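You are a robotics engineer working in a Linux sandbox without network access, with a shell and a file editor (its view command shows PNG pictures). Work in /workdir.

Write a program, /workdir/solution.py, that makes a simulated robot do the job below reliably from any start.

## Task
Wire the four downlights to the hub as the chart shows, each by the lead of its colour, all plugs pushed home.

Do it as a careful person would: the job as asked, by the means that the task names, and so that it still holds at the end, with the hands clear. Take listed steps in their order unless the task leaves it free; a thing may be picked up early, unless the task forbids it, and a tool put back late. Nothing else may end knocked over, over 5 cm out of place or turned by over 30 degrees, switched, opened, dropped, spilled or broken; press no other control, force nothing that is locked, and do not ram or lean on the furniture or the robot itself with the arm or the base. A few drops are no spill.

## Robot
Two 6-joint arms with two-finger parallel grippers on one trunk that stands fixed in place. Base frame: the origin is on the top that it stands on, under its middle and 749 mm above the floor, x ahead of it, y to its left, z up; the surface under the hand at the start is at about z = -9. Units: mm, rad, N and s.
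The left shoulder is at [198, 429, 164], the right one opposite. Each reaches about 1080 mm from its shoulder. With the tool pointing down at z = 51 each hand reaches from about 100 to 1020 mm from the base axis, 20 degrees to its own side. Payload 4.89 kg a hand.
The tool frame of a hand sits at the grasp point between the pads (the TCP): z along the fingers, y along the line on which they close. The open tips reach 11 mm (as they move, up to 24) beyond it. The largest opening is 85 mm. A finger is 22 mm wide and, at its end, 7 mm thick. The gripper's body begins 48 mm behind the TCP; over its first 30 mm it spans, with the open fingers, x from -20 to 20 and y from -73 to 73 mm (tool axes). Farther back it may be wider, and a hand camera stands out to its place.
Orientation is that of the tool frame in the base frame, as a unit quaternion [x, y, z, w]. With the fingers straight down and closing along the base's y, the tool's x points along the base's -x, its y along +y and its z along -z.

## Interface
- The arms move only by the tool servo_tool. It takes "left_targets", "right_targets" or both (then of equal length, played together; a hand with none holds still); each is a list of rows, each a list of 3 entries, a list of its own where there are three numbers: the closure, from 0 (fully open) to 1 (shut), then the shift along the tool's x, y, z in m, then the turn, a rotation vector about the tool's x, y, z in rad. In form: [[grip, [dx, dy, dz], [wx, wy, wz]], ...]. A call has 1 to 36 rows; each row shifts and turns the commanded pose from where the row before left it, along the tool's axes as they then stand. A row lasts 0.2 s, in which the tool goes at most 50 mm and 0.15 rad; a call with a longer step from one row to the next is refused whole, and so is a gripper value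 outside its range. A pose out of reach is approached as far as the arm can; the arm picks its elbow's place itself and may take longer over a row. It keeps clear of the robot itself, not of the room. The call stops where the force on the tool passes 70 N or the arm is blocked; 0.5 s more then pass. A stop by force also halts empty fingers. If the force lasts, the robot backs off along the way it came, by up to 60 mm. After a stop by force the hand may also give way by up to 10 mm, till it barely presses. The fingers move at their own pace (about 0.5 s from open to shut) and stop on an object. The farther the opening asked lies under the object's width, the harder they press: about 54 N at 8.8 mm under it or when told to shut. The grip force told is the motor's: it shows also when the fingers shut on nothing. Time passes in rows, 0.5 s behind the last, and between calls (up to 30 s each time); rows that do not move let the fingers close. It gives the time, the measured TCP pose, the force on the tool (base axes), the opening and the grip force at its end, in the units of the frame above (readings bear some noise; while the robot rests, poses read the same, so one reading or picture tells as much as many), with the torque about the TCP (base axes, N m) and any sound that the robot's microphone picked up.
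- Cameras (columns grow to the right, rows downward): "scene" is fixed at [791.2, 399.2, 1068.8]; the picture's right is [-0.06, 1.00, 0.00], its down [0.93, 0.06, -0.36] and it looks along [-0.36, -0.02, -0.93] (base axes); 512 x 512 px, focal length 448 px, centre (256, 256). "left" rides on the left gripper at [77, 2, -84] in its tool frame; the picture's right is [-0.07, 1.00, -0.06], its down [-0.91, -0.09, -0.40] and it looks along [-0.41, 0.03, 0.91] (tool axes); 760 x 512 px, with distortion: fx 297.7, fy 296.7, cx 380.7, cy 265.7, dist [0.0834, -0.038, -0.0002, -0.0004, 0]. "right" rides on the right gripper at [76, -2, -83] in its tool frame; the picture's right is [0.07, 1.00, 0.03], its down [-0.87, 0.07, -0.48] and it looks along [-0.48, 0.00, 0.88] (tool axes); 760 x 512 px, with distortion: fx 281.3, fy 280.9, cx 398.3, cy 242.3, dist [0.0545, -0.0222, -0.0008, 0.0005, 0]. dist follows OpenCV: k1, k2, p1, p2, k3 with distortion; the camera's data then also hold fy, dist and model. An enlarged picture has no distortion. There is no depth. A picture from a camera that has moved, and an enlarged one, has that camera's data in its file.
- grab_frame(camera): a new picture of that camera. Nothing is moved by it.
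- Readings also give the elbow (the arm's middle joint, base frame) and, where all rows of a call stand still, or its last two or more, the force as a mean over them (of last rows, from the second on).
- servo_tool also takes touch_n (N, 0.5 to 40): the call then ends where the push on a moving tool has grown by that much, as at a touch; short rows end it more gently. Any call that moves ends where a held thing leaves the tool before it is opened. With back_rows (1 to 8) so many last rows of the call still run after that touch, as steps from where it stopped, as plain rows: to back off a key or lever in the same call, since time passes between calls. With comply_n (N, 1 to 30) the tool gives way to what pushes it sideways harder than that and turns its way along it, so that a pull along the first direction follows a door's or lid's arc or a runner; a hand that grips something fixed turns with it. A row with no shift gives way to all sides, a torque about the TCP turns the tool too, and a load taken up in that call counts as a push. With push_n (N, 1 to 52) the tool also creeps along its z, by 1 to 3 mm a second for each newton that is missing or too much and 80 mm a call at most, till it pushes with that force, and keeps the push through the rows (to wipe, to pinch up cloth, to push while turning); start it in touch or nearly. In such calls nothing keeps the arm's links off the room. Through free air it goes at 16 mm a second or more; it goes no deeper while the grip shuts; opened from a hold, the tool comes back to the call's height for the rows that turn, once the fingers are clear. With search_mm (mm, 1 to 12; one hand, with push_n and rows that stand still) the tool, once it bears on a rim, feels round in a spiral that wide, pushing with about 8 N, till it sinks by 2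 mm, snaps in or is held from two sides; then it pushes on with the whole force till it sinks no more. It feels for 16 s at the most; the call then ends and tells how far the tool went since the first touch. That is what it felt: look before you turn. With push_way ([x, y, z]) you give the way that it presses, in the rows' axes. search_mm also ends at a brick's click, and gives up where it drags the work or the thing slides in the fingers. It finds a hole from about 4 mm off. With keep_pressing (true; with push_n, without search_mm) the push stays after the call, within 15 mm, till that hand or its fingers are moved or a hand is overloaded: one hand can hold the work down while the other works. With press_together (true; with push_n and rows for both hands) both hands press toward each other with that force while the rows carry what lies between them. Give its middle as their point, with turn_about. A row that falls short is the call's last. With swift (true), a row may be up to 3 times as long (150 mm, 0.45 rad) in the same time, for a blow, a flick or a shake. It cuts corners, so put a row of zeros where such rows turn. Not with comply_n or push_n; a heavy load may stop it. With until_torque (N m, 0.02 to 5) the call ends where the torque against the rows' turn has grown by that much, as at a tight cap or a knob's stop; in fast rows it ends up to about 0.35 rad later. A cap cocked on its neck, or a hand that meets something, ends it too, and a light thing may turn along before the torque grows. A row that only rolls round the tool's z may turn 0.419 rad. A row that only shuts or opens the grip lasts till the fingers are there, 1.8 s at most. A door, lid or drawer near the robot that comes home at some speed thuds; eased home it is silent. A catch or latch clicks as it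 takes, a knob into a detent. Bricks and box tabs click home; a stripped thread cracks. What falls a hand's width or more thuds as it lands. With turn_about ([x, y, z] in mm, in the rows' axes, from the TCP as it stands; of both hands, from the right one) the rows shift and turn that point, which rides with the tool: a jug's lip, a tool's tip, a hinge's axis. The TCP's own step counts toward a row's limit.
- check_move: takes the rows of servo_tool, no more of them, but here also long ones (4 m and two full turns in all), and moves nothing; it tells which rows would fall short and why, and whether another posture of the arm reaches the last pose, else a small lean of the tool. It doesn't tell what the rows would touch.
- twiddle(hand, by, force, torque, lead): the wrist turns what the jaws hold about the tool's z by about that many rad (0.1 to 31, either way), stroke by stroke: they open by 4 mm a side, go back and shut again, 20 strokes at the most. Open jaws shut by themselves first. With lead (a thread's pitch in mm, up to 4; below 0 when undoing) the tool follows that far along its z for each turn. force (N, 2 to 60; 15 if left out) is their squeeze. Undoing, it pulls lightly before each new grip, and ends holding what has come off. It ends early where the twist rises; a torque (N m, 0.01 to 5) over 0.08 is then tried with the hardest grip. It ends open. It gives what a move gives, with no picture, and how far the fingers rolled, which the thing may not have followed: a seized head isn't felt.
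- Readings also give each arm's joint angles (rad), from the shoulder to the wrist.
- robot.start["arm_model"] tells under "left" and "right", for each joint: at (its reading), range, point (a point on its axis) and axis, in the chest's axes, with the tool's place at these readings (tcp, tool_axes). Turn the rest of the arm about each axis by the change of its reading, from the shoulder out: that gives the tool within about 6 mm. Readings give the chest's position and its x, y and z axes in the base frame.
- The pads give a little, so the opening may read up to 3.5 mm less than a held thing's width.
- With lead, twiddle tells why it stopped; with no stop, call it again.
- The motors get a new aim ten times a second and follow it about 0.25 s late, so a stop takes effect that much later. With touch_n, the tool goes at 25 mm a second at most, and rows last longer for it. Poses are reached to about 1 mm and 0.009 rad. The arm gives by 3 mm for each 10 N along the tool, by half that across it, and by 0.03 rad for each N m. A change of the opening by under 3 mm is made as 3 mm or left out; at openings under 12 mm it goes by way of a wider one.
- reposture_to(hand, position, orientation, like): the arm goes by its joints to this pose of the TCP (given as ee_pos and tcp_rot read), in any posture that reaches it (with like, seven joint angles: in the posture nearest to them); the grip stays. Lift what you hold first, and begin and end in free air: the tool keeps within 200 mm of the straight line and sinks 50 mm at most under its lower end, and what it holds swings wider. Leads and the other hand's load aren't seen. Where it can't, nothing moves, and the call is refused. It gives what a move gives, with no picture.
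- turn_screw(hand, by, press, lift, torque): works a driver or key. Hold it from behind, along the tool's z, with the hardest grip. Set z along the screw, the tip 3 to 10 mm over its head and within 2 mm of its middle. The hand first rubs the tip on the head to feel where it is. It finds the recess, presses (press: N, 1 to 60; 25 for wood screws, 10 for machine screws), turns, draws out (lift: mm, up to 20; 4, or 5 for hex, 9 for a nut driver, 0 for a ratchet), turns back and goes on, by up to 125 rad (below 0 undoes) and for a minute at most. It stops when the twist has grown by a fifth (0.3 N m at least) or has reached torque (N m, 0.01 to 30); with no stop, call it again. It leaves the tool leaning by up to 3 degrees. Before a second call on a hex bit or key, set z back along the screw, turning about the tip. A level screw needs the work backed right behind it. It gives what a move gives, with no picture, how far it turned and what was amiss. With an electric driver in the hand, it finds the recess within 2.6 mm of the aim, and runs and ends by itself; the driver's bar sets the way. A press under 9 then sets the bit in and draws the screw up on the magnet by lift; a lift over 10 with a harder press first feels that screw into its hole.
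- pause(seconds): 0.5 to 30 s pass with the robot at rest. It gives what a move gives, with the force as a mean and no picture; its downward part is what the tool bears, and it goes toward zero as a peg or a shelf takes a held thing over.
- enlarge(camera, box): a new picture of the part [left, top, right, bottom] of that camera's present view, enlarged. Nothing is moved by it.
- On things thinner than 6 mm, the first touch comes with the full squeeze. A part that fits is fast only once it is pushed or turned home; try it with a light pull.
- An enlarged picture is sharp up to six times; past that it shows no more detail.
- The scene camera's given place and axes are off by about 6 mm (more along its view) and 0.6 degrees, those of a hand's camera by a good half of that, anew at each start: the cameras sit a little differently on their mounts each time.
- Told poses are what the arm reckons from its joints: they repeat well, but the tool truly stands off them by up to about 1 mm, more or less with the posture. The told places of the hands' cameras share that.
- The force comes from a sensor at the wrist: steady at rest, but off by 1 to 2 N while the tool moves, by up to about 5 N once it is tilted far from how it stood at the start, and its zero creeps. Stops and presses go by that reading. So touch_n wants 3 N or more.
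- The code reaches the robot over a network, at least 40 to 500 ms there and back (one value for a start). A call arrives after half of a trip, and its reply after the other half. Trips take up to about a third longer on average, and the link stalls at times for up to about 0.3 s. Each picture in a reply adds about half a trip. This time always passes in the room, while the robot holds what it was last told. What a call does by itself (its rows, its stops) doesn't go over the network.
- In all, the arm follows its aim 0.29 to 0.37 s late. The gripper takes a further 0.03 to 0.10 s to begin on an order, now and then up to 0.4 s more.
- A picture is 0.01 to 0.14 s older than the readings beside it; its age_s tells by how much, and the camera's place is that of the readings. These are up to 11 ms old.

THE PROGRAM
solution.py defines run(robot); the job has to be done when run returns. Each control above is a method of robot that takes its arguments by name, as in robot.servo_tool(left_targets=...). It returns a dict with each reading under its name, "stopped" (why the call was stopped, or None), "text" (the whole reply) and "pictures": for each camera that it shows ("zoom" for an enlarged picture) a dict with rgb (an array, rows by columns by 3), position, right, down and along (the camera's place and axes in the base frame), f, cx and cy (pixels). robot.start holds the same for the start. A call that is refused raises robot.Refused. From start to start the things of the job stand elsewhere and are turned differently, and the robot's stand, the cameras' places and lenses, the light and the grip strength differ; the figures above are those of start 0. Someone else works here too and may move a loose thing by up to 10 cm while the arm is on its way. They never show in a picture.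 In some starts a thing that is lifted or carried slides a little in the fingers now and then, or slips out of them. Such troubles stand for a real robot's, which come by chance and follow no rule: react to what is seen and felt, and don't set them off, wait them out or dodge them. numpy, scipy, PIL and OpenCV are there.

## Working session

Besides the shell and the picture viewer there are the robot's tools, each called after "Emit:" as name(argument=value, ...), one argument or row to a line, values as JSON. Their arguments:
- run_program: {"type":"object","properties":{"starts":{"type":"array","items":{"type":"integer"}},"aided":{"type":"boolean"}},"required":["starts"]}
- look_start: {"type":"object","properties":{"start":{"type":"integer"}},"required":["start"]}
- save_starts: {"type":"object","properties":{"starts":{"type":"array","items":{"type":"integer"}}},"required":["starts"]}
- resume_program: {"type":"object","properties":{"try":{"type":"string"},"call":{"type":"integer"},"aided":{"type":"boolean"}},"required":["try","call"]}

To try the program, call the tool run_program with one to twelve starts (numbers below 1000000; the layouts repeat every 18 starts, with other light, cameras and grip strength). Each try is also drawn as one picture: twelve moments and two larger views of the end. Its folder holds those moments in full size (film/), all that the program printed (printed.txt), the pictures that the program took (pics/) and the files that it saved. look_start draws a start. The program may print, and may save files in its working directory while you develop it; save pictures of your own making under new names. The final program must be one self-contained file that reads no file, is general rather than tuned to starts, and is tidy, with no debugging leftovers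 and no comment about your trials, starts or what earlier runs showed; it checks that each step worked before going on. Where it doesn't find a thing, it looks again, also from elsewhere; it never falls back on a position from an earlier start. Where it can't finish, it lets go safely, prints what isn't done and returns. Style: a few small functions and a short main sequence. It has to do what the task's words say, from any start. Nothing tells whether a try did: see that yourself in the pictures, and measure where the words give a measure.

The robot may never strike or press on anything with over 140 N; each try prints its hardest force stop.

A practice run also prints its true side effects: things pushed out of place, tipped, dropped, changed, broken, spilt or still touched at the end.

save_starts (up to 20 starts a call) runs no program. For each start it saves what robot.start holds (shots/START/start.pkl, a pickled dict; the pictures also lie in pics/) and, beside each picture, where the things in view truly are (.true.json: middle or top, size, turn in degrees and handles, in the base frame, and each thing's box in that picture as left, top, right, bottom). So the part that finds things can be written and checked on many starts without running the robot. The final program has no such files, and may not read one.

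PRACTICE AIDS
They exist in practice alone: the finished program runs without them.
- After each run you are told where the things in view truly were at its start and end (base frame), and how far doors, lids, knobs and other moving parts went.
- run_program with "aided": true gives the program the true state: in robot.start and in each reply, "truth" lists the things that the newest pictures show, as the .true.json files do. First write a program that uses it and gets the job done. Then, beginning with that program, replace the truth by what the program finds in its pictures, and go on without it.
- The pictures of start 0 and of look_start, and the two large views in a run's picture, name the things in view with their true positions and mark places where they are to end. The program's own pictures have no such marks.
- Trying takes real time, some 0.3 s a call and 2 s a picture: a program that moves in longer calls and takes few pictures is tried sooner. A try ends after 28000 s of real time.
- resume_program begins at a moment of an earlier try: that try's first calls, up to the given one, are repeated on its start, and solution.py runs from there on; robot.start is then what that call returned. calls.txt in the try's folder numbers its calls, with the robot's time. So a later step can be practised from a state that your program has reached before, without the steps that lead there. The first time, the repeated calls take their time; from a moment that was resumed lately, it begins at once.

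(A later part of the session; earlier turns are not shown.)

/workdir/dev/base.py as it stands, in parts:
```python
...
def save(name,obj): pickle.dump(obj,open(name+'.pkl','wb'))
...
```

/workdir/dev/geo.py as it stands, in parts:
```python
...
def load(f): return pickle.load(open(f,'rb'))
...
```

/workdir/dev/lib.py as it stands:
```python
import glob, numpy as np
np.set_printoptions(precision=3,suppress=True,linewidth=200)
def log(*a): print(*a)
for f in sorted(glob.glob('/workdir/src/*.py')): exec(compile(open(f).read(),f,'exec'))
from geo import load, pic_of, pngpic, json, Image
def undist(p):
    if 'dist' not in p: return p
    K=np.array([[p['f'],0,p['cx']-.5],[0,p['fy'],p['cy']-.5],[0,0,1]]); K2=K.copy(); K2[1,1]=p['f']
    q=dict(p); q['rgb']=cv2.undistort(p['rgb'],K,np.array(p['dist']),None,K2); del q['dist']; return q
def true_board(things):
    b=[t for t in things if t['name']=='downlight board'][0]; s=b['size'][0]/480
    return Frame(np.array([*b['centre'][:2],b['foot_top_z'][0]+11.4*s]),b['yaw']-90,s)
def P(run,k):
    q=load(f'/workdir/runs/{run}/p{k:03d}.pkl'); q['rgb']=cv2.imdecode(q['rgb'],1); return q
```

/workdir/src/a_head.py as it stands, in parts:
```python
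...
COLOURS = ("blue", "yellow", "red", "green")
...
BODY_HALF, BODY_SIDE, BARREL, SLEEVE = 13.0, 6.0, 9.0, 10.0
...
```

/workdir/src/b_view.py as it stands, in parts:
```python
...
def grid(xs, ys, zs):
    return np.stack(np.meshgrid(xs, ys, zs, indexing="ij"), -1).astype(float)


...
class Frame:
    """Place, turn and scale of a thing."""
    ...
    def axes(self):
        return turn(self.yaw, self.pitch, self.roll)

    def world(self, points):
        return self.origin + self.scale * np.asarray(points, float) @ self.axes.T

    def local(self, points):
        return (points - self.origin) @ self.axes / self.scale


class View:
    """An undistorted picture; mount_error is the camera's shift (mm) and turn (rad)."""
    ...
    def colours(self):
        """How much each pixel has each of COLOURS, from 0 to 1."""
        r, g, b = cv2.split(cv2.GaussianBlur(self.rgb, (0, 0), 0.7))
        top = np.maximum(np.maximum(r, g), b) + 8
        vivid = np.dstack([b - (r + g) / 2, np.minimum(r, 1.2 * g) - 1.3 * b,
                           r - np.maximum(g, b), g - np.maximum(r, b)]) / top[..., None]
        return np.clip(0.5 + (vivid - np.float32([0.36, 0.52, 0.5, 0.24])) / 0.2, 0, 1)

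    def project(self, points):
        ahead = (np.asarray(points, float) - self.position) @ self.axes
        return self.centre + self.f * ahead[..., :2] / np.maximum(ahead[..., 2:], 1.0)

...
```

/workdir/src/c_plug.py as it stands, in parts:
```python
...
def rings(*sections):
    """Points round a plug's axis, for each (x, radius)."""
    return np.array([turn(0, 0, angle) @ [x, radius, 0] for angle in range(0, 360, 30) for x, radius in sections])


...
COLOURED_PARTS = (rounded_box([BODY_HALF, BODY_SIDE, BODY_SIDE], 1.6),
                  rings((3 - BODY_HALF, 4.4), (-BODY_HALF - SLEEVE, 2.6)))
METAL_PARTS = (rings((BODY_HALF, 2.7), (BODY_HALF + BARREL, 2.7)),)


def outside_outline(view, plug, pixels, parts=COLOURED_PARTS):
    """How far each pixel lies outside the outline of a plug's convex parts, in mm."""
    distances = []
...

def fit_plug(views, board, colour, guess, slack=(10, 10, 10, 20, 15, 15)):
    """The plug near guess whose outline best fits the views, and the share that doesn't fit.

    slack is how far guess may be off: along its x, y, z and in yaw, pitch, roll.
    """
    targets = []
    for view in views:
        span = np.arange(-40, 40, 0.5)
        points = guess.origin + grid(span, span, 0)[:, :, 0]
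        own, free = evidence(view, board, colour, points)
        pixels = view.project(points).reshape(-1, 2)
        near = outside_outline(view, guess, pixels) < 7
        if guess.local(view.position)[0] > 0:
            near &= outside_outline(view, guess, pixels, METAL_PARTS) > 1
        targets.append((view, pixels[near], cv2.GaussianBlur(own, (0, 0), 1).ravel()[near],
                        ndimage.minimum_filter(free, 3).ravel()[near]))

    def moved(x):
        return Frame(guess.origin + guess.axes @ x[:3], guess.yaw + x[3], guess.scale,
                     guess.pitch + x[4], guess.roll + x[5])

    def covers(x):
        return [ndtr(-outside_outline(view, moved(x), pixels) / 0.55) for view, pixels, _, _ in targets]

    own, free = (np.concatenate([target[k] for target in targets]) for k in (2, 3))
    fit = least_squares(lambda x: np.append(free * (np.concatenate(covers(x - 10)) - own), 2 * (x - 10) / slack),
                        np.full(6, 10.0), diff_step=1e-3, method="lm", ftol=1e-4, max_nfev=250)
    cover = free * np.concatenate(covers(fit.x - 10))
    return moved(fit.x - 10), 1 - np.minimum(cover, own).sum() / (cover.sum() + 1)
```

Emit:
run_program(
  starts=[15,3],
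  aided=true,
)

```text
start 15: the program ran to its end; ended at 577 s after 404 calls; force stops 0; side effects: none; picture: runs/010_start15/film.png
truly, at the start (base frame, mm): blue lead middle [526.0, 275.0, 7.0]; blue plug middle [642.0, 136.0, 10.0], turned 75.0 degrees; blue plug middle [409.0, 422.0, 10.0], turned -111.0 degrees; yellow lead middle [551.0, 348.0, 7.0]; yellow plug middle [680.0, 206.0, 10.0], turned -27.0 degrees; yellow plug middle [433.0, 499.0, 10.0], turned -64.0 degrees; red lead middle [544.0, 312.0, 8.0]; red plug middle [667.0, 164.0, 10.0], turned -50.0 degrees; red plug middle [421.0, 460.0, 10.0], turned -51.0 degrees; green lead middle [450.0, 264.0, 7.0]; green plug middle [593.0, 138.0, 10.0], turned 3.0 degrees; green plug middle [322.0, 406.0, 10.0], turned -26.0 degrees; wiring chart middle [243.0, -10.0, 115.0], turned 127.0 degrees; downlight board middle [453.0, 249.0, 25.0], turned 130.0 degrees
truly, at the end (base frame, mm): blue lead middle [591.0, 232.0, 16.0]; blue plug middle [506.0, 135.0, 32.0], turned -129.0 degrees; blue plug middle [505.0, 235.0, 10.0], turned -176.0 degrees; yellow lead middle [526.0, 352.0, 7.0]; yellow plug middle [665.0, 219.0, 10.0], turned -38.0 degrees; yellow plug middle [396.0, 493.0, 10.0], turned -60.0 degrees; red lead middle [530.0, 323.0, 7.0]; red plug middle [654.0, 177.0, 10.0], turned -47.0 degrees; red plug middle [387.0, 451.0, 11.0], turned -39.0 degrees; green lead middle [481.0, 417.0, 9.0]; green plug middle [409.0, 338.0, 10.0], turned -63.0 degrees; green plug middle [381.0, 378.0, 12.0], turned -47.0 degrees
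the plug didn't go into socket C
the plug didn't go into socket 4
the plug didn't go into socket 4
the plug didn't go into socket 1
the plug didn't go into socket 1
the board has been moved
the plug didn't go into socket 1
the plug didn't go into socket 1
the plug didn't go into socket 1
the green plug has to be taken anew
the plug didn't go into socket 4
the plug didn't go into socket C
the plug didn't go into socket 1
home ['B']

start 3: the program ran to its end; ended at 665 s after 415 calls; force stops 0; side effects: none; picture: runs/010_start3/film.png
truly, at the start (base frame, mm): blue lead middle [550.0, 322.0, 14.0]; blue plug middle [691.0, 222.0, 17.0], turned 115.0 degrees; blue plug middle [393.0, 392.0, 17.0], turned 171.0 degrees; yellow lead middle [562.0, 403.0, 14.0]; yellow plug middle [699.0, 295.0, 17.0], turned 98.0 degrees; yellow plug middle [437.0, 538.0, 17.0], turned 152.0 degrees; red lead middle [576.0, 341.0, 14.0]; red plug middle [730.0, 230.0, 17.0], turned 105.0 degrees; red plug middle [434.0, 464.0, 17.0], turned 178.0 degrees; green lead middle [504.0, 329.0, 14.0]; green plug middle [620.0, 186.0, 17.0], turned 172.0 degrees; green plug middle [367.0, 452.0, 17.0], turned 156.0 degrees; wiring chart middle [307.0, 47.0, 130.0], turned 148.0 degrees; downlight board middle [503.0, 286.0, 32.0], turned 139.0 degrees
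truly, at the end (base frame, mm): blue lead middle [577.0, 287.0, 25.0]; blue plug middle [554.0, 181.0, 39.0], turned -90.0 degrees; blue plug middle [494.0, 219.0, 39.0], turned 19.0 degrees; yellow lead middle [508.0, 399.0, 14.0]; yellow plug middle [662.0, 309.0, 17.0], turned 93.0 degrees; yellow plug middle [363.0, 514.0, 17.0], turned -78.0 degrees; red lead middle [445.0, 390.0, 23.0]; red plug middle [430.0, 259.0, 38.0], turned -133.0 degrees; red plug middle [309.0, 424.0, 18.0], turned -153.0 degrees; green lead middle [438.0, 356.0, 21.0]; green plug middle [398.0, 279.0, 40.0], turned 112.0 degrees; green plug middle [363.0, 395.0, 17.0], turned -56.0 degrees; downlight board middle [459.0, 271.0, 32.0], turned 148.0 degrees; wiring chart middle [307.0, 47.0, 130.0], turned 148.0 degrees
the plug didn't go into socket C
the plug didn't go into socket C
the plug didn't go into socket C
the plug didn't go into socket C
the plug didn't go into socket C
the plug didn't go into socket C
the plug didn't go into socket D
the plug didn't go into socket D
the plug didn't go into socket D
something is in the way of the red plug
home ['1', '3', '4', 'B']
```

```bash
cd /workdir && head -75 runs/010_start15/log.txt | cut -c1-190; head -40 runs/010_start3/log.txt | cut -c1-190
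```

```text
[5 15.3]   > stopped in row 16 (left hand): the force on the tool changed by as much as was asked; the commanded pose now l
[17 32.6] lamps [[], [], [2, 3], [0, 1, 2, 3], [0, 1, 2], [0, 1, 2, 3]]
[17 32.6] adjust [452.55 251.05  39.73   1.07  -0.61   2.07  13.6    0.    -0.01  -0.  ] 0.49 1.7
[19 33.9] board [452.55 251.05   4.42] 39.73 1.07 err [-0.61  2.07 13.6   0.07 -0.35 -0.2 ] white [1.06 0.98 0.96] ([453.0, 249.0, 25.0], 130.0, [513.0, 332.0, 66.0])
[21 36.0] chart Counter()
[23 37.9] chart Counter()
[25 40.6] chart Counter({(2, 1, 1, 2, 3, 4, 4, 3): 45})
[28 54.6]   > stopped in row 8 (right hand): the force on the tool changed by as much as was asked; the commanded pose now l
[29 56.9] hold [-8.4 -1.9 34.1]
[31 60.3] survey [ True  True  True  True] [ 0.4  -0.05  0.4  -0.08  0.36 -0.2   0.29 -0.25]
[31 60.3]  found red [([103.0, 172.0], 90, 0.98), ([103.0, -191.0], -90, 0.97)]
[31 60.3]  found blue [([71.0, 151.0], 80, 0.92), ([68.0, -196.0], -70, 0.9)]
[31 60.3]  found green [([-1.0, 192.0], 100, 0.96), ([34.0, -166.0], -80, 0.92)]
[31 60.3]  found yellow [([139.0, -168.0], -80, 0.98), ([135.0, 193.0], 90, 0.97)]
[31 60.3] choices [(21, 'C'), (25, '4'), (74, 'B'), (77, '1'), (111, '3'), (118, 'D'), (150, '2'), (155, 'A')]
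[31 60.3] === plug C green
[35 65.1] inspect green [ -0.75 191.5    5.87] [99.6   0.5   1.64] 0.01 true [-1.54  0.84 -0.68] tilt 90
[35 65.1] grasp [-2.18 -2.98 20.29] [ 0.  0. 10.] 21.8 1.0 True
[37 70.2] down -0.21 [-0.48 -0.03 -0.15  0.01 -0.11 -0.05] [ 1.6 -0.3  0. ] 21.6
[38 71.3] gripped 1.2 [  1.86  -0.   -21.97] 0.5 [ 0.  -0.3  0.4]
[39 71.3] held green [ -0.18 191.19   4.53] [100.02   3.46   9.91] 0.17 [-0.38 -1.11 -1.23] 2.97 0.4 14.0 true [-0.46  0.63  0.74] tilt 90
[40 76.3] carried [ 0.26 -0.47 -0.6 ]
[41 76.3] held green [  9.66 120.53  45.14] [179.67   8.83   0.13] 0.05 [-0.05 -0.79  0.96] 8.99 -0.01 14.0 true [-0.99  1.47 -1.57] tilt 91
[44 79.7] held green [-12.06 119.81  25.75] [-179.43    8.37    0.17] 0.04 [ 1.16 -0.48  0.23] 8.43 0.42 14.0 true [-2.11  0.64 -0.89] tilt 91
[45 80.9]   push 9.6 [ 9.51  0.28 -0.51] [ 0.14  0.01 -1.3 ] 
[46 82.1]   push 7.6 [ 7.7  -0.17 -0.01] [ 3.87  0.43 -1.7 ] 
[47 83.0]   push 5.6 [ 7.23 -0.43 -0.11] [5.35 1.27 0.  ] 
[48 84.0]   push 3.6 [ 5.87 -0.34 -0.21] [ 8.21 -0.45 -0.7 ] 
[49 84.9]   push 1.6 [ 5.73 -0.35 -0.01] [13.56 -0.74 -1.7 ] 
[50 85.8]   push -0.4 [ 4.07 -0.79  0.19] [15.14 -1.66 -2.  ] 
[51 86.7]   push -2.4 [1.15 0.08 0.09] [12.71  3.09  0.6 ] 
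[52 87.6]   push -4.4 [0.79 0.11 0.29] [17.88  3.99 -0.1 ] 
[53 88.5]   push -6.4 [-2.83  0.92  0.19] [11.38  3.68  1.4 ] 
[54 89.5]   push -8.4 [-4.86  1.3   0.49] [12.82  4.95 -1.2 ] 
[55 91.2] FAILED the plug didn't go into socket C
[61 101.4] survey [ True  True  True  True] [ 0.84 -0.38  0.76 -0.42  0.43 -0.5   0.27 -0.54]
[61 101.4]  found red [([103.0, 172.0], 90, 0.97), ([103.0, -192.0], -90, 0.96)]
[61 101.4]  found blue [([71.0, 154.0], 80, 0.95), ([69.0, -195.0], -60, 0.89)]
[61 101.4]  found green [([32.0, -157.0], -120, 0.97), ([40.0, 127.0], 160, 0.92)]
[61 101.4]  found yellow [([139.0, -169.0], -80, 0.99), ([135.0, 193.0], 90, 0.98), ([128.0, 45.0], 80, 0.49), ([126.0, 83.0], -100, 0.48), ([121.0, -28.0], 100, 0.47)]
[61 101.4] choices [(44, '4'), (67, 'C'), (73, 'B'), (77, '1'), (112, '3'), (118, 'D'), (148, '2'), (157, 'A')]
[61 101.4] === plug 4 green
[65 105.8] inspect green [  31.39 -157.97    5.59] [-120.03   -0.26   -0.19] 0.01 true [ 0.22  0.14 -0.38] tilt 90
[65 105.8] grasp [-1.9  -0.07 21.14] [0. 0. 0.] 21.8 0.55 True
[67 110.8] down -0.02 [ 0.04  0.61 -0.02  0.03  0.01 -0.16] [-0.3 -0.8  0.4] 22.4
[68 111.9] gripped 0.4 [  2.79  -0.   -22.52] -0.26 [ 0.8 -0.4  2.3]
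[69 111.9] held green [  31.41 -157.56    4.11] [-120.01    7.13    0.  ] 0.34 [-0.38 -0.52 -1.48] 7.39 -0.02 13.2 true [0.61 0.34 1.2 ] tilt 90
[70 116.4] carried [0.33 0.24 0.  ]
[71 116.4] held green [ 9.8  54.81 44.14] [-179.71    8.74   -0.05] 0.05 [ 0.17 -0.79 -0.71] 8.5 0.22 13.2 true [-0.39  1.37  0.5 ] tilt 89
[74 119.9] held green [-11.86  54.69  24.99] [-179.63    9.23   -0.06] 0.04 [ 0.45 -0.56 -0.45] 8.99 0.2 13.2 true [-0.71  0.48  0.92] tilt 89
[75 121.0]   push 9.6 [ 9.66 -0.16 -0.48] [-0.37  0.18 -0.1 ] 
[76 121.9]   push 7.6 [ 8.21 -0.64  0.12] [ 2.27  0.84 -0.2 ] 
[77 122.9]   push 5.6 [7.59 0.01 0.42] [ 4.7  -0.14 -1.4 ] 
[78 123.8]   push 3.6 [ 7.02 -0.04  0.62] [11.08 -0.77 -1.  ] 
[79 124.7]   push 1.6 [ 6.56 -0.44  0.52] [14.11 -0.56 -2.6 ] 
[80 125.6]   push -0.4 [ 4.72 -1.24  0.22] [14.06 -3.12 -0.4 ] 
[81 126.5]   push -2.4 [ 1.21 -0.14  0.22] [10.7   0.97  1.8 ] 
[82 127.5]   push -4.4 [ 0.93 -0.17  0.52] [17.69 -0.17 -1.7 ] 
[83 128.4]   push -6.4 [0.06 0.04 0.22] [18.21  1.23  0.1 ] 
[84 129.3]   push -8.4 [-4.1   1.29  0.02] [12.66  4.42  3.  ] 
[85 131.0] FAILED the plug didn't go into socket 4
[91 140.4] survey [ True  True  True  True] [ 0.14 -0.3  -0.35 -0.31 -1.97 -0.29 -2.55 -0.29]
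[91 140.4]  found red [([103.0, -192.0], -90, 0.97), ([104.0, 172.0], 90, 0.96)]
[91 140.4]  found blue [([70.0, -196.0], -60, 0.9), ([71.0, 154.0], 80, 0.86)]
[91 140.4]  found green [([40.0, 130.0], 180, 0.94), ([41.0, 52.0], 170, 0.9), ([66.0, 133.0], 10, 0.43)]
[91 140.4]  found yellow [([136.0, 193.0], 90, 0.98), ([139.0, -169.0], -80, 0.98)]
[91 140.4] choices [(72, '4'), (72, 'C'), (74, 'B'), (78, '1'), (112, '3'), (120, 'D'), (148, '2'), (156, 'A')]
[91 140.4] === plug 4 green
[95 144.5] inspect green [41.39 52.    6.27] [167.3    0.61  -1.41] 0.0 true [-0.73  1.09 -1.11] tilt 89
[95 144.5] grasp [-2.18 -0.42 17.14] [0. 0. 0.] 21.8 0.0 True
[97 149.4] down -0.12 [ 0.06 -0.71 -0.12 -0.08 -0.11 -0.03] [ 0.4 -0.2  0.8] 21.6
[98 150.5] gripped 0.4 [  1.71  -0.   -18.39] 0.63 [ 0.3 -0.4  0.1]
[99 150.5] held green [41.1  52.06  6.89] [166.8   11.76   0.12] 0.05 [ 0.28 -0.68  0.62] 11.15 -0.41 13.2 true [-1.05  1.07 -1.77] tilt 90
[100 152.9] carried [ 0.65 -0.16 -0.8 ]
[101 152.9] held green [10.07 54.71 43.57] [179.61   7.88   0.1 ] 0.05 [ 0.13 -0.93 -1.06] 7.65 -0.19 13.2 true [-1.    1.19  0.11] tilt 90
[5 12.7]   > stopped in row 12 (left hand): the force on the tool changed by as much as was asked; the commanded pose now l
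[17 32.4] lamps [[0, 1], [2, 3], [2, 3], [0, 1, 2, 3], [0, 1, 2], [0, 1, 2, 3]]
[17 32.4] adjust [503.02 286.55  48.59   1.06  -0.     1.16   2.21   0.    -0.01   0.  ] 0.37 0.86
[19 34.2] board [503.02 286.55  11.26] 48.59 1.06 err [-0.    1.16  2.21  0.24 -0.37  0.03] white [1.09 0.95 0.96] ([503.0, 286.0, 32.0], 139.0, [509.0, 329.0, 66.0])
[21 36.7] chart Counter({(2, 1, 1, 2, 3, 4, 4, 3): 27})
[22 42.7]   > right hand out of reach, approached as far as the arm can: row 22 (row 22: joint 3 at its end (1 is at the sho
[24 57.9]   > stopped in row 8 (right hand): the force on the tool changed by as much as was asked; the commanded pose now l
[25 60.4] hold [-7.9 -8.4 35.2]
[27 63.4] survey [ True  True  True  True] [0.48 0.41 0.43 0.42 0.33 0.42 0.29 0.44]
[27 63.4]  found yellow [([129.0, -135.0], -90, 0.96), ([137.0, 206.0], 80, 0.95), ([142.0, -67.0], 70, 0.57), ([113.0, 132.0], 90, 0.44), ([99.0, 22.0], 100, 0.42)]
[27 63.4]  found green [([32.0, 202.0], 90, 0.99), ([3.0, -146.0], -90, 0.89)]
[27 63.4]  found red [([83.0, 160.0], 80, 0.97), ([104.0, -197.0], -70, 0.92), ([78.0, -15.0], -110, 0.44)]
[27 63.4]  found blue [([72.0, -174.0], -50, 0.98), ([6.0, 144.0], 140, 0.94)]
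[27 63.4] choices [(21, 'C'), (28, '4'), (41, 'B'), (47, '1'), (105, '3'), (111, 'D'), (147, '2'), (156, 'A')]
[27 63.4] === plug C green
[31 70.5] inspect green [ 32.3  200.15   6.45] [89.22  0.58 -2.69] 0.01 true [-0.69  0.11 -1.1 ] tilt 90
[31 70.5] grasp [-2.17 -0.8  17.1 ] [0. 0. 0.] 21.72 0.0 True
[33 77.0] down -0.06 [ 0.07  0.18 -0.06 -0.    0.19  0.17] [-0.4  0.4  0.9] 21.8
[34 78.3] gripped 0.18 [  2.06   0.   -18.51] 0.77 [-0.1  0.7  1. ]
[35 78.3] held green [ 32.31 200.14   5.44] [89.39  6.44 -0.18] 0.11 [ 0.    0.27 -1.01] 5.86 0.07 12.9 true [-0.68  0.12 -0.03] tilt 90
[36 83.1] carried [ 0.52  0.32 -0.3 ]
[37 83.1] held green [ 10.6  120.22  44.  ] [179.98   3.64   0.12] 0.04 [-0.34  0.   -0.67] 3.43 -0.1 12.9 true [0.13 0.25 0.1 ] tilt 91
[40 87.3] held green [-12.26 119.82  26.12] [-179.77    4.14    0.07] 0.04 [ 0.73 -0.16 -0.25] 4.04 0.15 12.9 true [-1.44 -0.17 -0.95] tilt 91
[41 88.9]   push 9.5 [10.08  0.09 -0.2 ] [ 0.37  0.19 -0.6 ] 
[42 90.0]   push 7.5 [8.46 0.12 0.2 ] [ 2.86 -0.68 -0.5 ] 
[43 91.1]   push 5.5 [ 7.18  0.06 -0.2 ] [6.61 1.43 0.2 ] 
[44 92.2]   push 3.5 [5.97 0.06 0.7 ] [10.82  0.88  0.2 ] 
[45 93.3]   push 1.5 [ 4.84 -0.01  0.6 ] [14.49  1.71 -1.1 ] 
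[46 94.4]   push -0.5 [4.2 0.1 0.8] [17.44  0.18 -3.  ] 
[47 95.5]   push -2.5 [3.21 0.02 0.9 ] [19.5   1.47 -1.2 ] 
[48 96.7]   push -4.5 [0.55 0.62 0.8 ] [18.05  1.91 -0.1 ] 
[49 97.9]   push -6.5 [-1.96  1.2   0.8 ] [15.53  3.56  0.9 ] 
[50 99.0]   push -8.5 [-2.1   1.21  0.9 ] [20.61  3.24  0.3 ] 
[51 100.9] FAILED the plug didn't go into socket C
[53 106.1]   > stopped in row 2 (left hand): the force on the tool changed by as much as was asked; the commanded pose now li
[57 112.0] survey [ True  True  True  True] [ 0.39  0.49 -0.91  0.45 -4.79  0.28 -6.07  0.23]
[57 112.0]  found yellow [([129.0, -136.0], -90, 0.96), ([139.0, 205.0], 70, 0.95), ([142.0, -68.0], 70, 0.55), ([105.0, 75.0], -110, 0.45), ([113.0, 131.0], 90, 0.43)]
[57 112.0]  found green [([-1.0, -155.0], -90, 0.97), ([45.0, 133.0], 160, 0.94), ([84.0, 41.0], 50, 0.4)]
[57 112.0]  found red [([84.0, 160.0], 80, 0.97), ([103.0, -198.0], -70, 0.94)]
[57 112.0]  found blue [([3.0, 159.0], 130, 0.97), ([73.0, -176.0], -50, 0.9), ([60.0, 13.0], 80, 0.42)]
```

View /workdir/runs/010_start3/film.png

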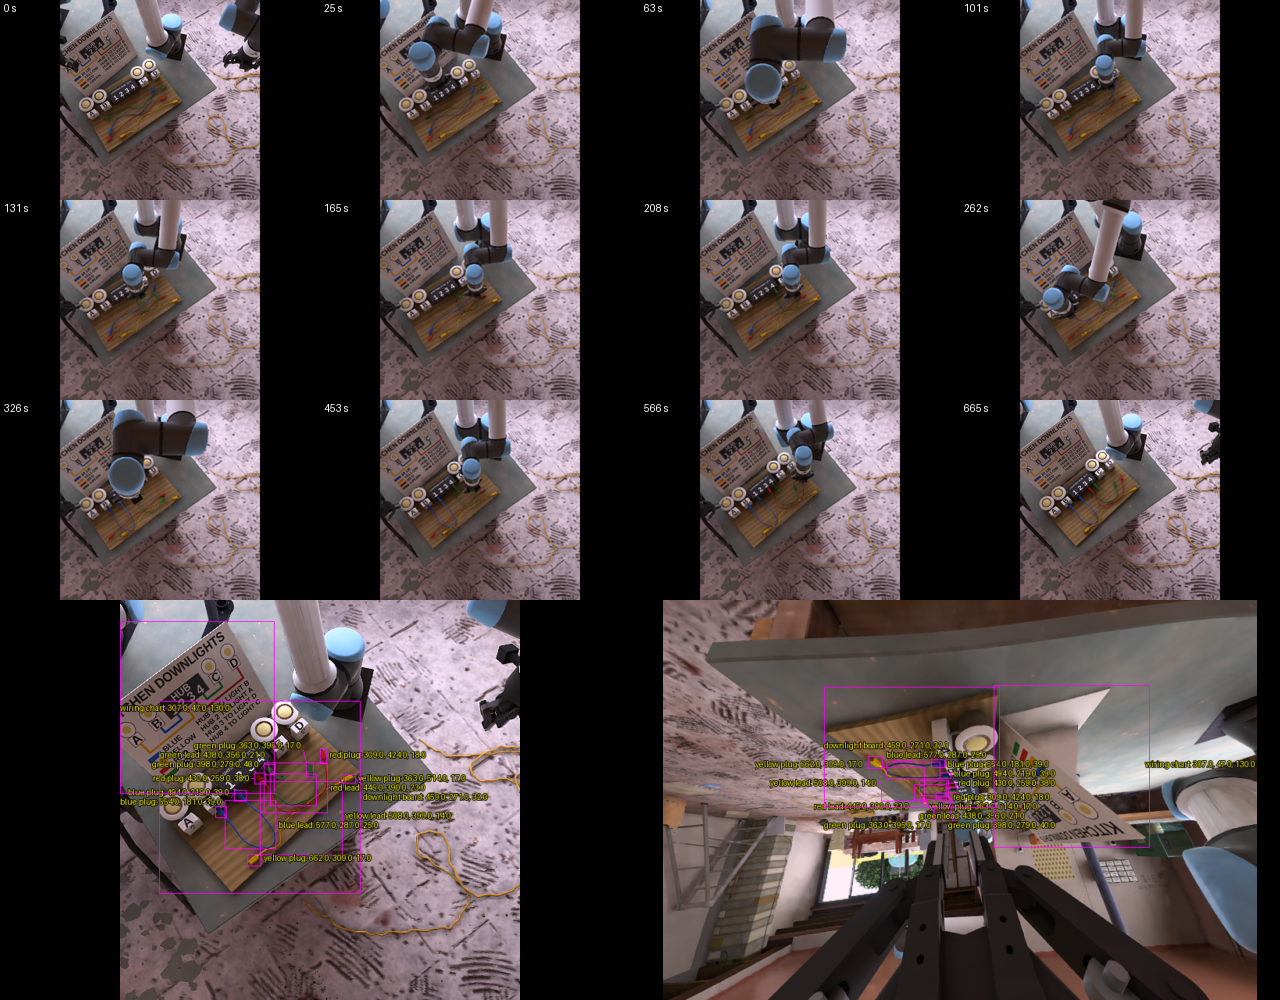

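```bash
cd /workdir && export PYTHONPATH=dev:$PYTHONPATH; cat > dev/pv.py <<'EOF'
# usage: pv.py cols width run:k[m] ...   (m = colour mask)
import sys
from lib import *
cols,w=int(sys.argv[1]),int(sys.argv[2]); ims=[]; run=None
for a in sys.argv[3:]:
    if ':' in a: run,a=a.split(':')
    p=P(run,int(a.rstrip('m'))); im=p['rgb']
    if a.endswith('m'):
        v=View(p,white=load(f'/workdir/runs/{run}/cal.pkl')[4]); im=np.clip(v.colours@np.array([[0,80,255],[255,255,0],[255,0,0],[0,255,0]]),0,255).astype('uint8')
    im=Image.fromarray(im); h=int(w*512/760); im.thumbnail((w,h),Image.LANCZOS); c=Image.new('RGB',(w,h)); c.paste(im); c=np.array(c); cv2.putText(c,a,(3,14),0,.5,(255,0,255),1); ims.append(c)
while len(ims)%cols: ims.append(0*ims[0])
Image.fromarray(np.vstack([np.hstack(ims[i:i+cols]) for i in range(0,len(ims),cols)])).save('/workdir/v/m.png')
EOF
python dev/pv.py 4 390 010_start15:7 9 17 21 21m 23 25 25m 39 41 41m 44 010_start3:21 21m 37 37m; grep -h -B3 "snap" runs/010_start*/log.txt | grep push | cut -c1-100
```

```text
[141 204.0]   push -2.4 [ 4.06 -1.87  0.04] [18.48 -4.12 -2.1 ] 
[142 204.9]   push -4.4 [ 3.93 -2.02  0.14] [21.64 -0.52  0.5 ] 
[143 205.8]   push -6.4 [ 2.29 -1.91  0.34] [23.08 -2.97 -0.4 ] 
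[144 206.7]   push -8.4 [-0.31 -2.29  0.04] [22.39  1.09  0.4 ] snap
[76 142.9]   push -0.5 [ 4.32 -1.17 -0.72] [16.67 -0.89 -2.1 ] 
[77 144.0]   push -2.5 [ 3.32 -1.23 -0.62] [18.81  0.15  0.6 ] 
[78 145.1]   push -4.5 [ 2.   -0.91 -0.32] [21.98 -1.88 -0.1 ] 
[79 146.2]   push -6.5 [-0.72 -1.27 -0.62] [18.66  0.02  0.4 ] snap
[163 273.9]   push -0.5 [ 5.13 -1.15  1.87] [16.35 -1.44  1.7 ] 
[164 275.1]   push -2.5 [ 4.07 -1.1   1.87] [19.5  -1.23 -1.4 ] 
[165 276.2]   push -4.5 [ 2.85 -1.17  2.27] [22.1   0.32  0.8 ] 
[166 277.3]   push -6.5 [ 0.07 -1.21  2.27] [20.27  0.53  1.5 ] snap
[190 314.8]   push -0.5 [ 4.59 -0.44  1.24] [15.96 -1.75 -1.2 ] 
[191 315.9]   push -2.5 [ 3.39 -0.38  1.04] [18.49  1.16  1.8 ] 
[192 317.0]   push -4.5 [ 2.36 -0.69  1.44] [22.04 -0.24  0.8 ] 
[193 318.2]   push -6.5 [-0.43 -0.23  1.34] [18.78 -1.29 -1.4 ] snap
[307 495.1]   push -0.5 [ 4.51 -0.4   1.25] [18.52  0.56 -1.3 ] 
[308 496.2]   push -2.5 [ 3.34 -0.13  1.15] [19.6  -0.26  1.1 ] 
[309 497.3]   push -4.5 [ 2.51 -0.35  1.15] [23.06 -0.12  1.  ] 
[310 498.4]   push -6.5 [ 0.29 -0.34  1.15] [22.2  -0.98 -1.7 ] snap
```

View /workdir/v/m.png

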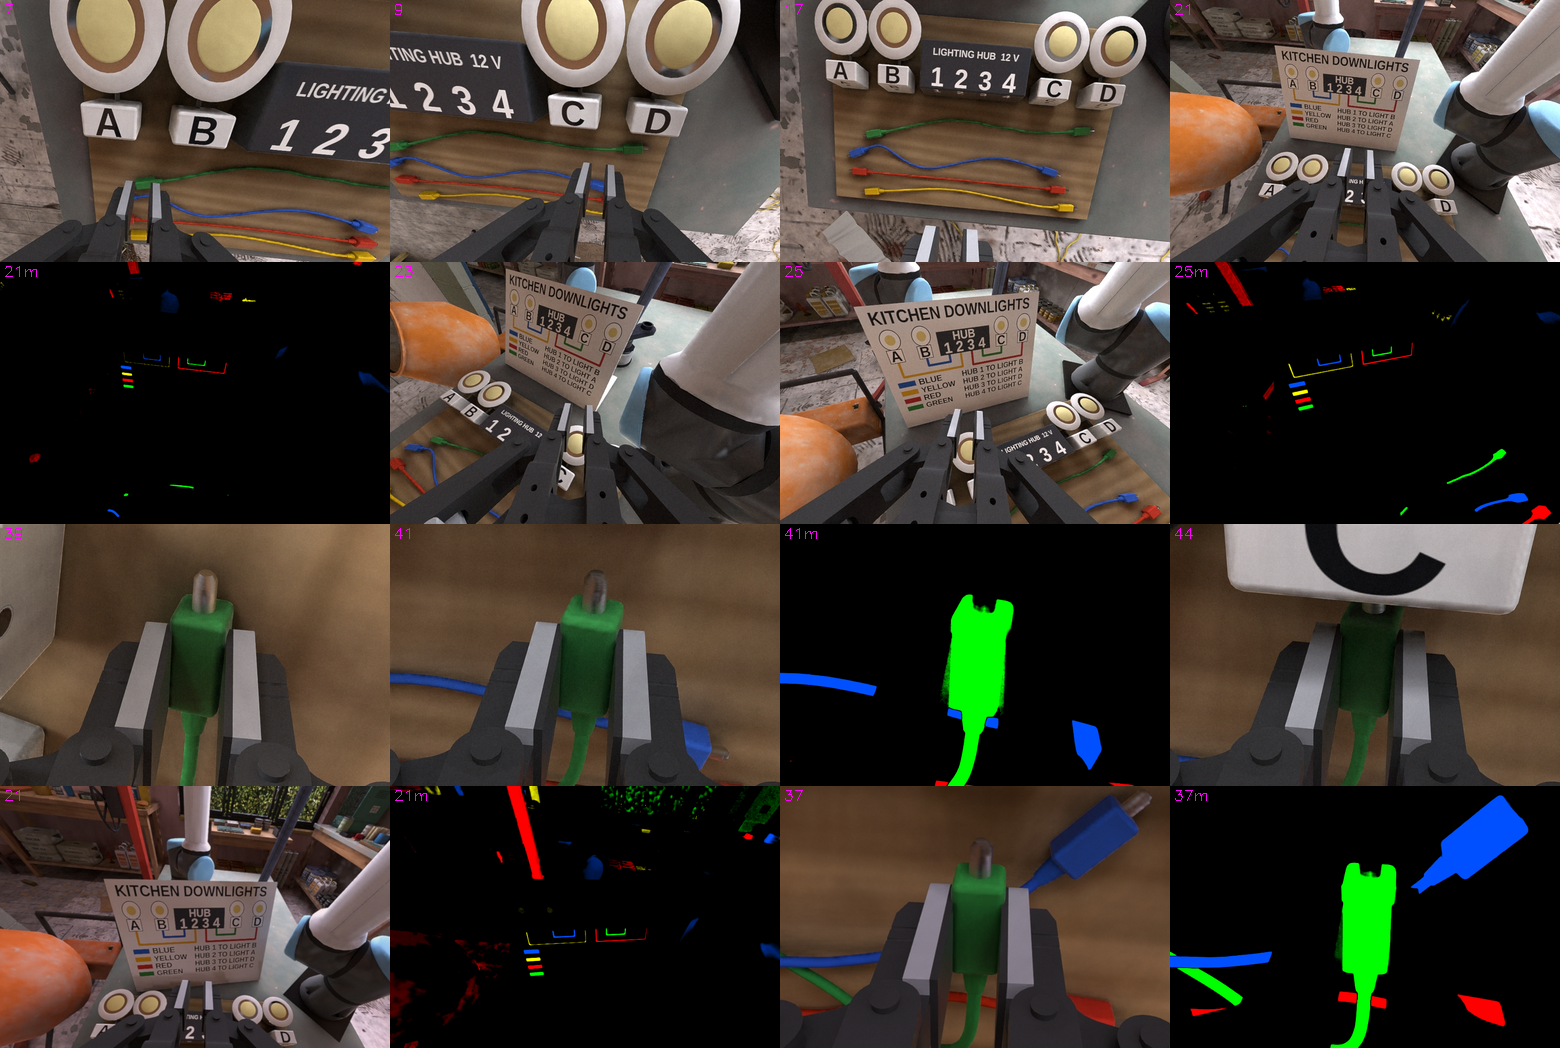

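```bash
cd /workdir && export PYTHONPATH=dev:$PYTHONPATH; grep -h held runs/010_start3/log.txt | cut -c1-150 | awk 'NR%3==2' | tail -8; cat > dev/t6.py <<'EOF'
from lib import *
ims=[]
def held(run):
    return [f for f in load(f'runs/{run}/fits.pkl') if f[1]=='held']
sel=[('010_start15',69,'green'),('010_start15',71,'green')]
for run in ('010_start15','010_start3'):
    for col in ('blue','red'):
        h=[f for f in held(run) if f[2]==col]
        if h: sel+= [(run,h[0][0],col),(run,h[1][0],col)]
for run,k,col in sel:
    v=View(P(run,k),white=load(f'runs/{run}/cal.pkl')[4])
    r,g,b=cv2.split(cv2.GaussianBlur(v.rgb,(0,0),0.7)); top=np.maximum(np.maximum(r,g),b)+8
    viv=(np.dstack([b-(r+g)/2,np.minimum(r,1.2*g)-1.3*b,r-np.maximum(g,b),g-np.maximum(r,b)])/top[...,None])[...,COLOURS.index(col)]
    a=np.clip(v.rgb*1.5,0,255).astype('uint8')[:,220:540]; c=cv2.applyColorMap(np.uint8(np.clip(viv,0,1)*255),cv2.COLORMAP_JET)[:,220:540,::-1]
    ims.append(cv2.resize(np.hstack([a,c]),(400,320),interpolation=cv2.INTER_AREA))
Image.fromarray(np.vstack([np.hstack(ims[i:i+4]) for i in (0,4)])).save('v/m.png')
EOF
python dev/t6.py
```

```text
[181 303.4] held blue [  9.57 -53.65  44.5 ] [179.59   2.86   0.21] 0.04 [ 0.21 -0.05 -0.68] 2.82 -0.07 12.9 true [-0.47  0.29 -0.43] tilt 90
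[208 342.7] held green [  9.01 119.8   44.17] [179.72   9.43  -0.09] 0.04 [ 0.9  -0.04 -0.2 ] 9.39 -0.1 13.3 true [-0.71  0.46 -0.08] tilt 86
[238 388.0] held green [ 10.07 119.74  44.28] [179.91   7.19  -0.35] 0.05 [-0.25  0.13 -0.29] 7.16 0.1 12.9 true [-0.96 -0.07 -0.19] tilt 89
[268 432.5] held green [ 10.35 120.12  43.9 ] [179.92   7.25  -0.06] 0.05 [-0.01 -0.16 -0.56] 7.04 0.09 13.3 true [-0.65 -0.06 -0.79] tilt 89
[298 483.4] held red [ 9.91 17.96 43.41] [-179.46   11.29    0.06] 0.06 [ 0.19 -0.15 -0.74] 11.17 0.5 12.9 true [0.43 0.69 0.72] tilt 89
[325 525.1] held red [ 10.11 199.9   44.  ] [179.87   6.63   0.15] 0.06 [-0.   -0.11 -1.09] 6.54 -0.01 12.9 true [0.11 0.11 0.1 ] tilt 90
[355 569.2] held red [ 10.24 200.26  43.61] [179.74   6.64  -0.  ] 0.06 [ 0.31  0.03 -1.09] 6.42 -0.05 12.9 true [-0.23  0.03 -0.48] tilt 90
[385 613.9] held red [  9.94 200.65  43.38] [179.87   6.48   0.09] 0.06 [ 0.23 -0.23 -1.35] 6.21 0.13 12.9 true [-0.85 -0.07 -0.24] tilt 89
```

View /workdir/v/m.png

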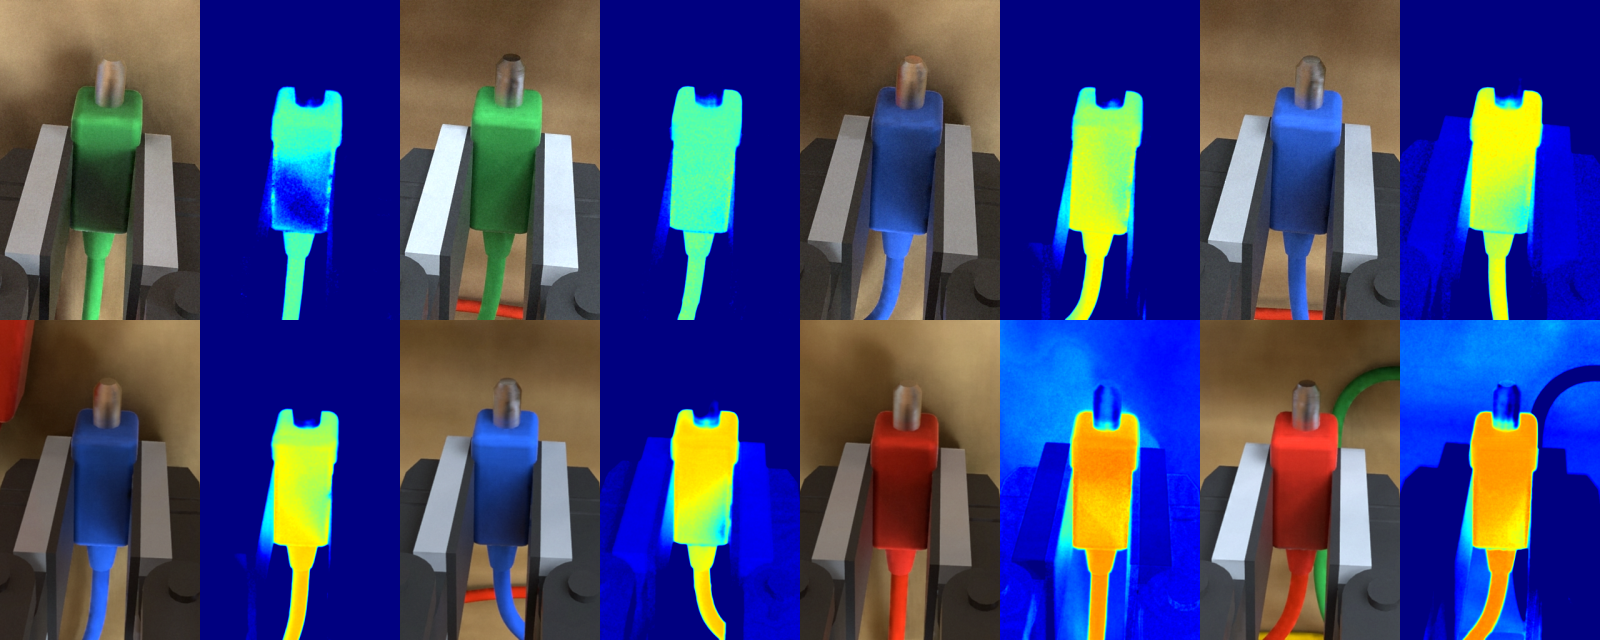

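```bash
cd /workdir && export PYTHONPATH=dev:$PYTHONPATH; python - <<'EOF'
p='src/c_plug.py'; s=open(p).read()
s=s.replace('''METAL_PARTS = (rings((BODY_HALF, 2.7), (BODY_HALF + BARREL, 2.7)),)
''','''METAL_PARTS = (rings((BODY_HALF, 2.7), (BODY_HALF + BARREL, 2.7)),)
# Where the fingers hide, shade or mirror a held plug.
PINCHED_PARTS = tuple(grid(*span).reshape(-1, 3) for span in (
    ([-30, 8], [5.3, 20], [-6, 8]), ([-30, 8], [-5.3, -20], [-6, 8]), ([-9, 8], [-6, 6], 6)))
''')
s=s.replace("slack=(10, 10, 10, 20, 15, 15)):","slack=(10, 10, 10, 20, 15, 15), ignore=METAL_PARTS):")
s=s.replace("near &= outside_outline(view, guess, pixels, METAL_PARTS) > 1","near &= outside_outline(view, guess, pixels, ignore) > 1")
open(p,'w').write(s)
EOF
cat > dev/t7.py <<'EOF'
from lib import *
import sys
for run in sys.argv[1:]:
    cal=load(f'runs/{run}/cal.pkl'); out=[]
    F=load(f'runs/{run}/fits.pkl')
    for n,(k,tag,col,o,yaw,pitch,roll,bo,by,bs) in enumerate(F):
        if tag!='held' or o[2]-bo[2]<38: continue
        p=P(run,k); v=View(p,cal[3],cal[4]); b=Frame(bo,by,bs); g=pl=Frame(o,yaw,bs)
        t=min([t for t in p['truth'] if t['name']==col+' plug'],key=lambda t:np.linalg.norm(o-t['centre']))
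        for _ in range(2): pl,m=fit_plug([v],b,col,pl,(3,1,1,1,8,.1),METAL_PARTS+PINCHED_PARTS)
        out.append([*(b.local(pl.origin)-[10,0,45])[[0,2]],*((t['centre']-pl.origin)@b.axes),pl.pitch,t['tilt']-90,m])
    print(np.round(out,2))
EOF
python dev/t7.py 010_start15 010_start3
```

```text
[[ 0.16  0.53  0.44 -2.05 -1.99 12.93  1.    0.13]
 [ 0.77 -0.54 -0.64 -1.43  0.16 14.38 -1.    0.11]
 [ 1.15 -1.16 -0.16 -1.2  -0.18 13.65  0.    0.12]
 [ 0.91 -0.5  -0.65 -1.07  0.11 12.3   1.    0.12]
 [ 0.93 -0.45 -0.24 -1.42 -0.94 22.84  0.    0.11]
 [ 1.09  0.56 -0.91 -0.58 -1.02 20.08  0.    0.12]
 [ 0.08  0.05  0.18 -0.92 -1.45 12.72  0.    0.13]
 [-0.19 -0.89 -0.2  -1.84 -1.44 12.43  0.    0.13]
 [-0.24 -1.83  0.15 -1.03 -1.44 12.2   0.    0.13]
 [-0.65 -0.3   0.56 -1.45 -1.08 31.98  2.    0.2 ]
 [-0.8  -1.29  0.12 -1.6  -1.02 10.6   0.    0.12]
 [ 0.4  -1.36 -0.8  -1.29 -0.95 11.09  0.    0.13]]
[[ 0.34 -0.59  0.15 -0.42 -0.33 21.72  1.    0.11]
 [-0.57  0.98  0.83 -0.14  0.   13.07  0.    0.12]
 [ 0.12 -0.94  0.67 -0.21  0.03  8.88  0.    0.09]
 [ 0.78 -0.37  0.04 -0.31  0.44 22.19  0.    0.12]
 [-0.48 -1.7  -0.33 -0.05 -0.15  8.94  0.    0.12]
 [-0.21 -0.55  0.22 -0.49 -0.37  5.87  0.    0.07]
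 [-0.83 -0.71  0.53 -0.6  -0.2  10.49 -4.    0.08]
 [ 0.22 -0.63  0.8  -0.16 -0.29  9.41 -1.    0.09]
 [ 0.47 -0.99  0.51 -0.18 -0.91 11.25 -1.    0.11]
 [-0.43 -0.9  -0.07 -1.26 -0.01 23.24 -1.    0.08]
 [ 0.29 -0.92 -0.3  -0.16  0.02 12.15  0.    0.12]
 [ 0.39 -1.28  0.07 -0.12 -0.6  11.17  0.    0.11]
 [ 0.03 -1.49  0.76 -0.03 -0.38 11.38 -1.    0.11]]
```

```bash
cd /workdir && export PYTHONPATH=dev:$PYTHONPATH; cat > dev/t8.py <<'EOF'
from lib import *
ims=[]
def ov(v,pl):
    c=v.project(pl.world([-4,0,0])); z=(pl.origin-v.position)@v.axes[:,2]/v.f*12
    M=np.array([[z,0,190-z*c[0]],[0,z,380-z*c[1]]]); im=cv2.warpAffine(np.clip(v.rgb*1.5,0,255).astype('uint8'),M,(380,760),flags=cv2.INTER_CUBIC)
    for part in COLOURED_PARTS+METAL_PARTS:
        q=v.project(pl.world(part))*z+M[:,2]; cv2.polylines(im,[(cv2.convexHull(q.astype('float32'))*16).astype('int32')],True,(255,255,255),1,cv2.LINE_AA,4)
    ims.append(im)
run='010_start3'; cal=load(f'runs/{run}/cal.pkl'); F=load(f'runs/{run}/fits.pkl')
n=[i for i,f in enumerate(F) if f[0]==325][0]
k,tag,col,o,yaw,pitch,roll,bo,by,bs=F[n]; b=Frame(bo,by,bs); ov(View(P(run,k),cal[3],cal[4]),Frame(b.world([10,200,45]),yaw,bs))
k,tag,col,o,yaw,pitch,roll,bo,by,bs=F[n-2]; print(tag,pitch,roll)
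for kk in (k,k-2): ov(View(P(run,kk),cal[3],cal[4]),Frame(o,yaw,bs))
ov(View(P(run,F[n-1][0]),cal[3],cal[4]),Frame(o,yaw,bs))
Image.fromarray(np.hstack(ims)).save('v/m.png')
EOF
python dev/t8.py
```

```text
inspect 0.15922603793231183 -4.074558324730761
```

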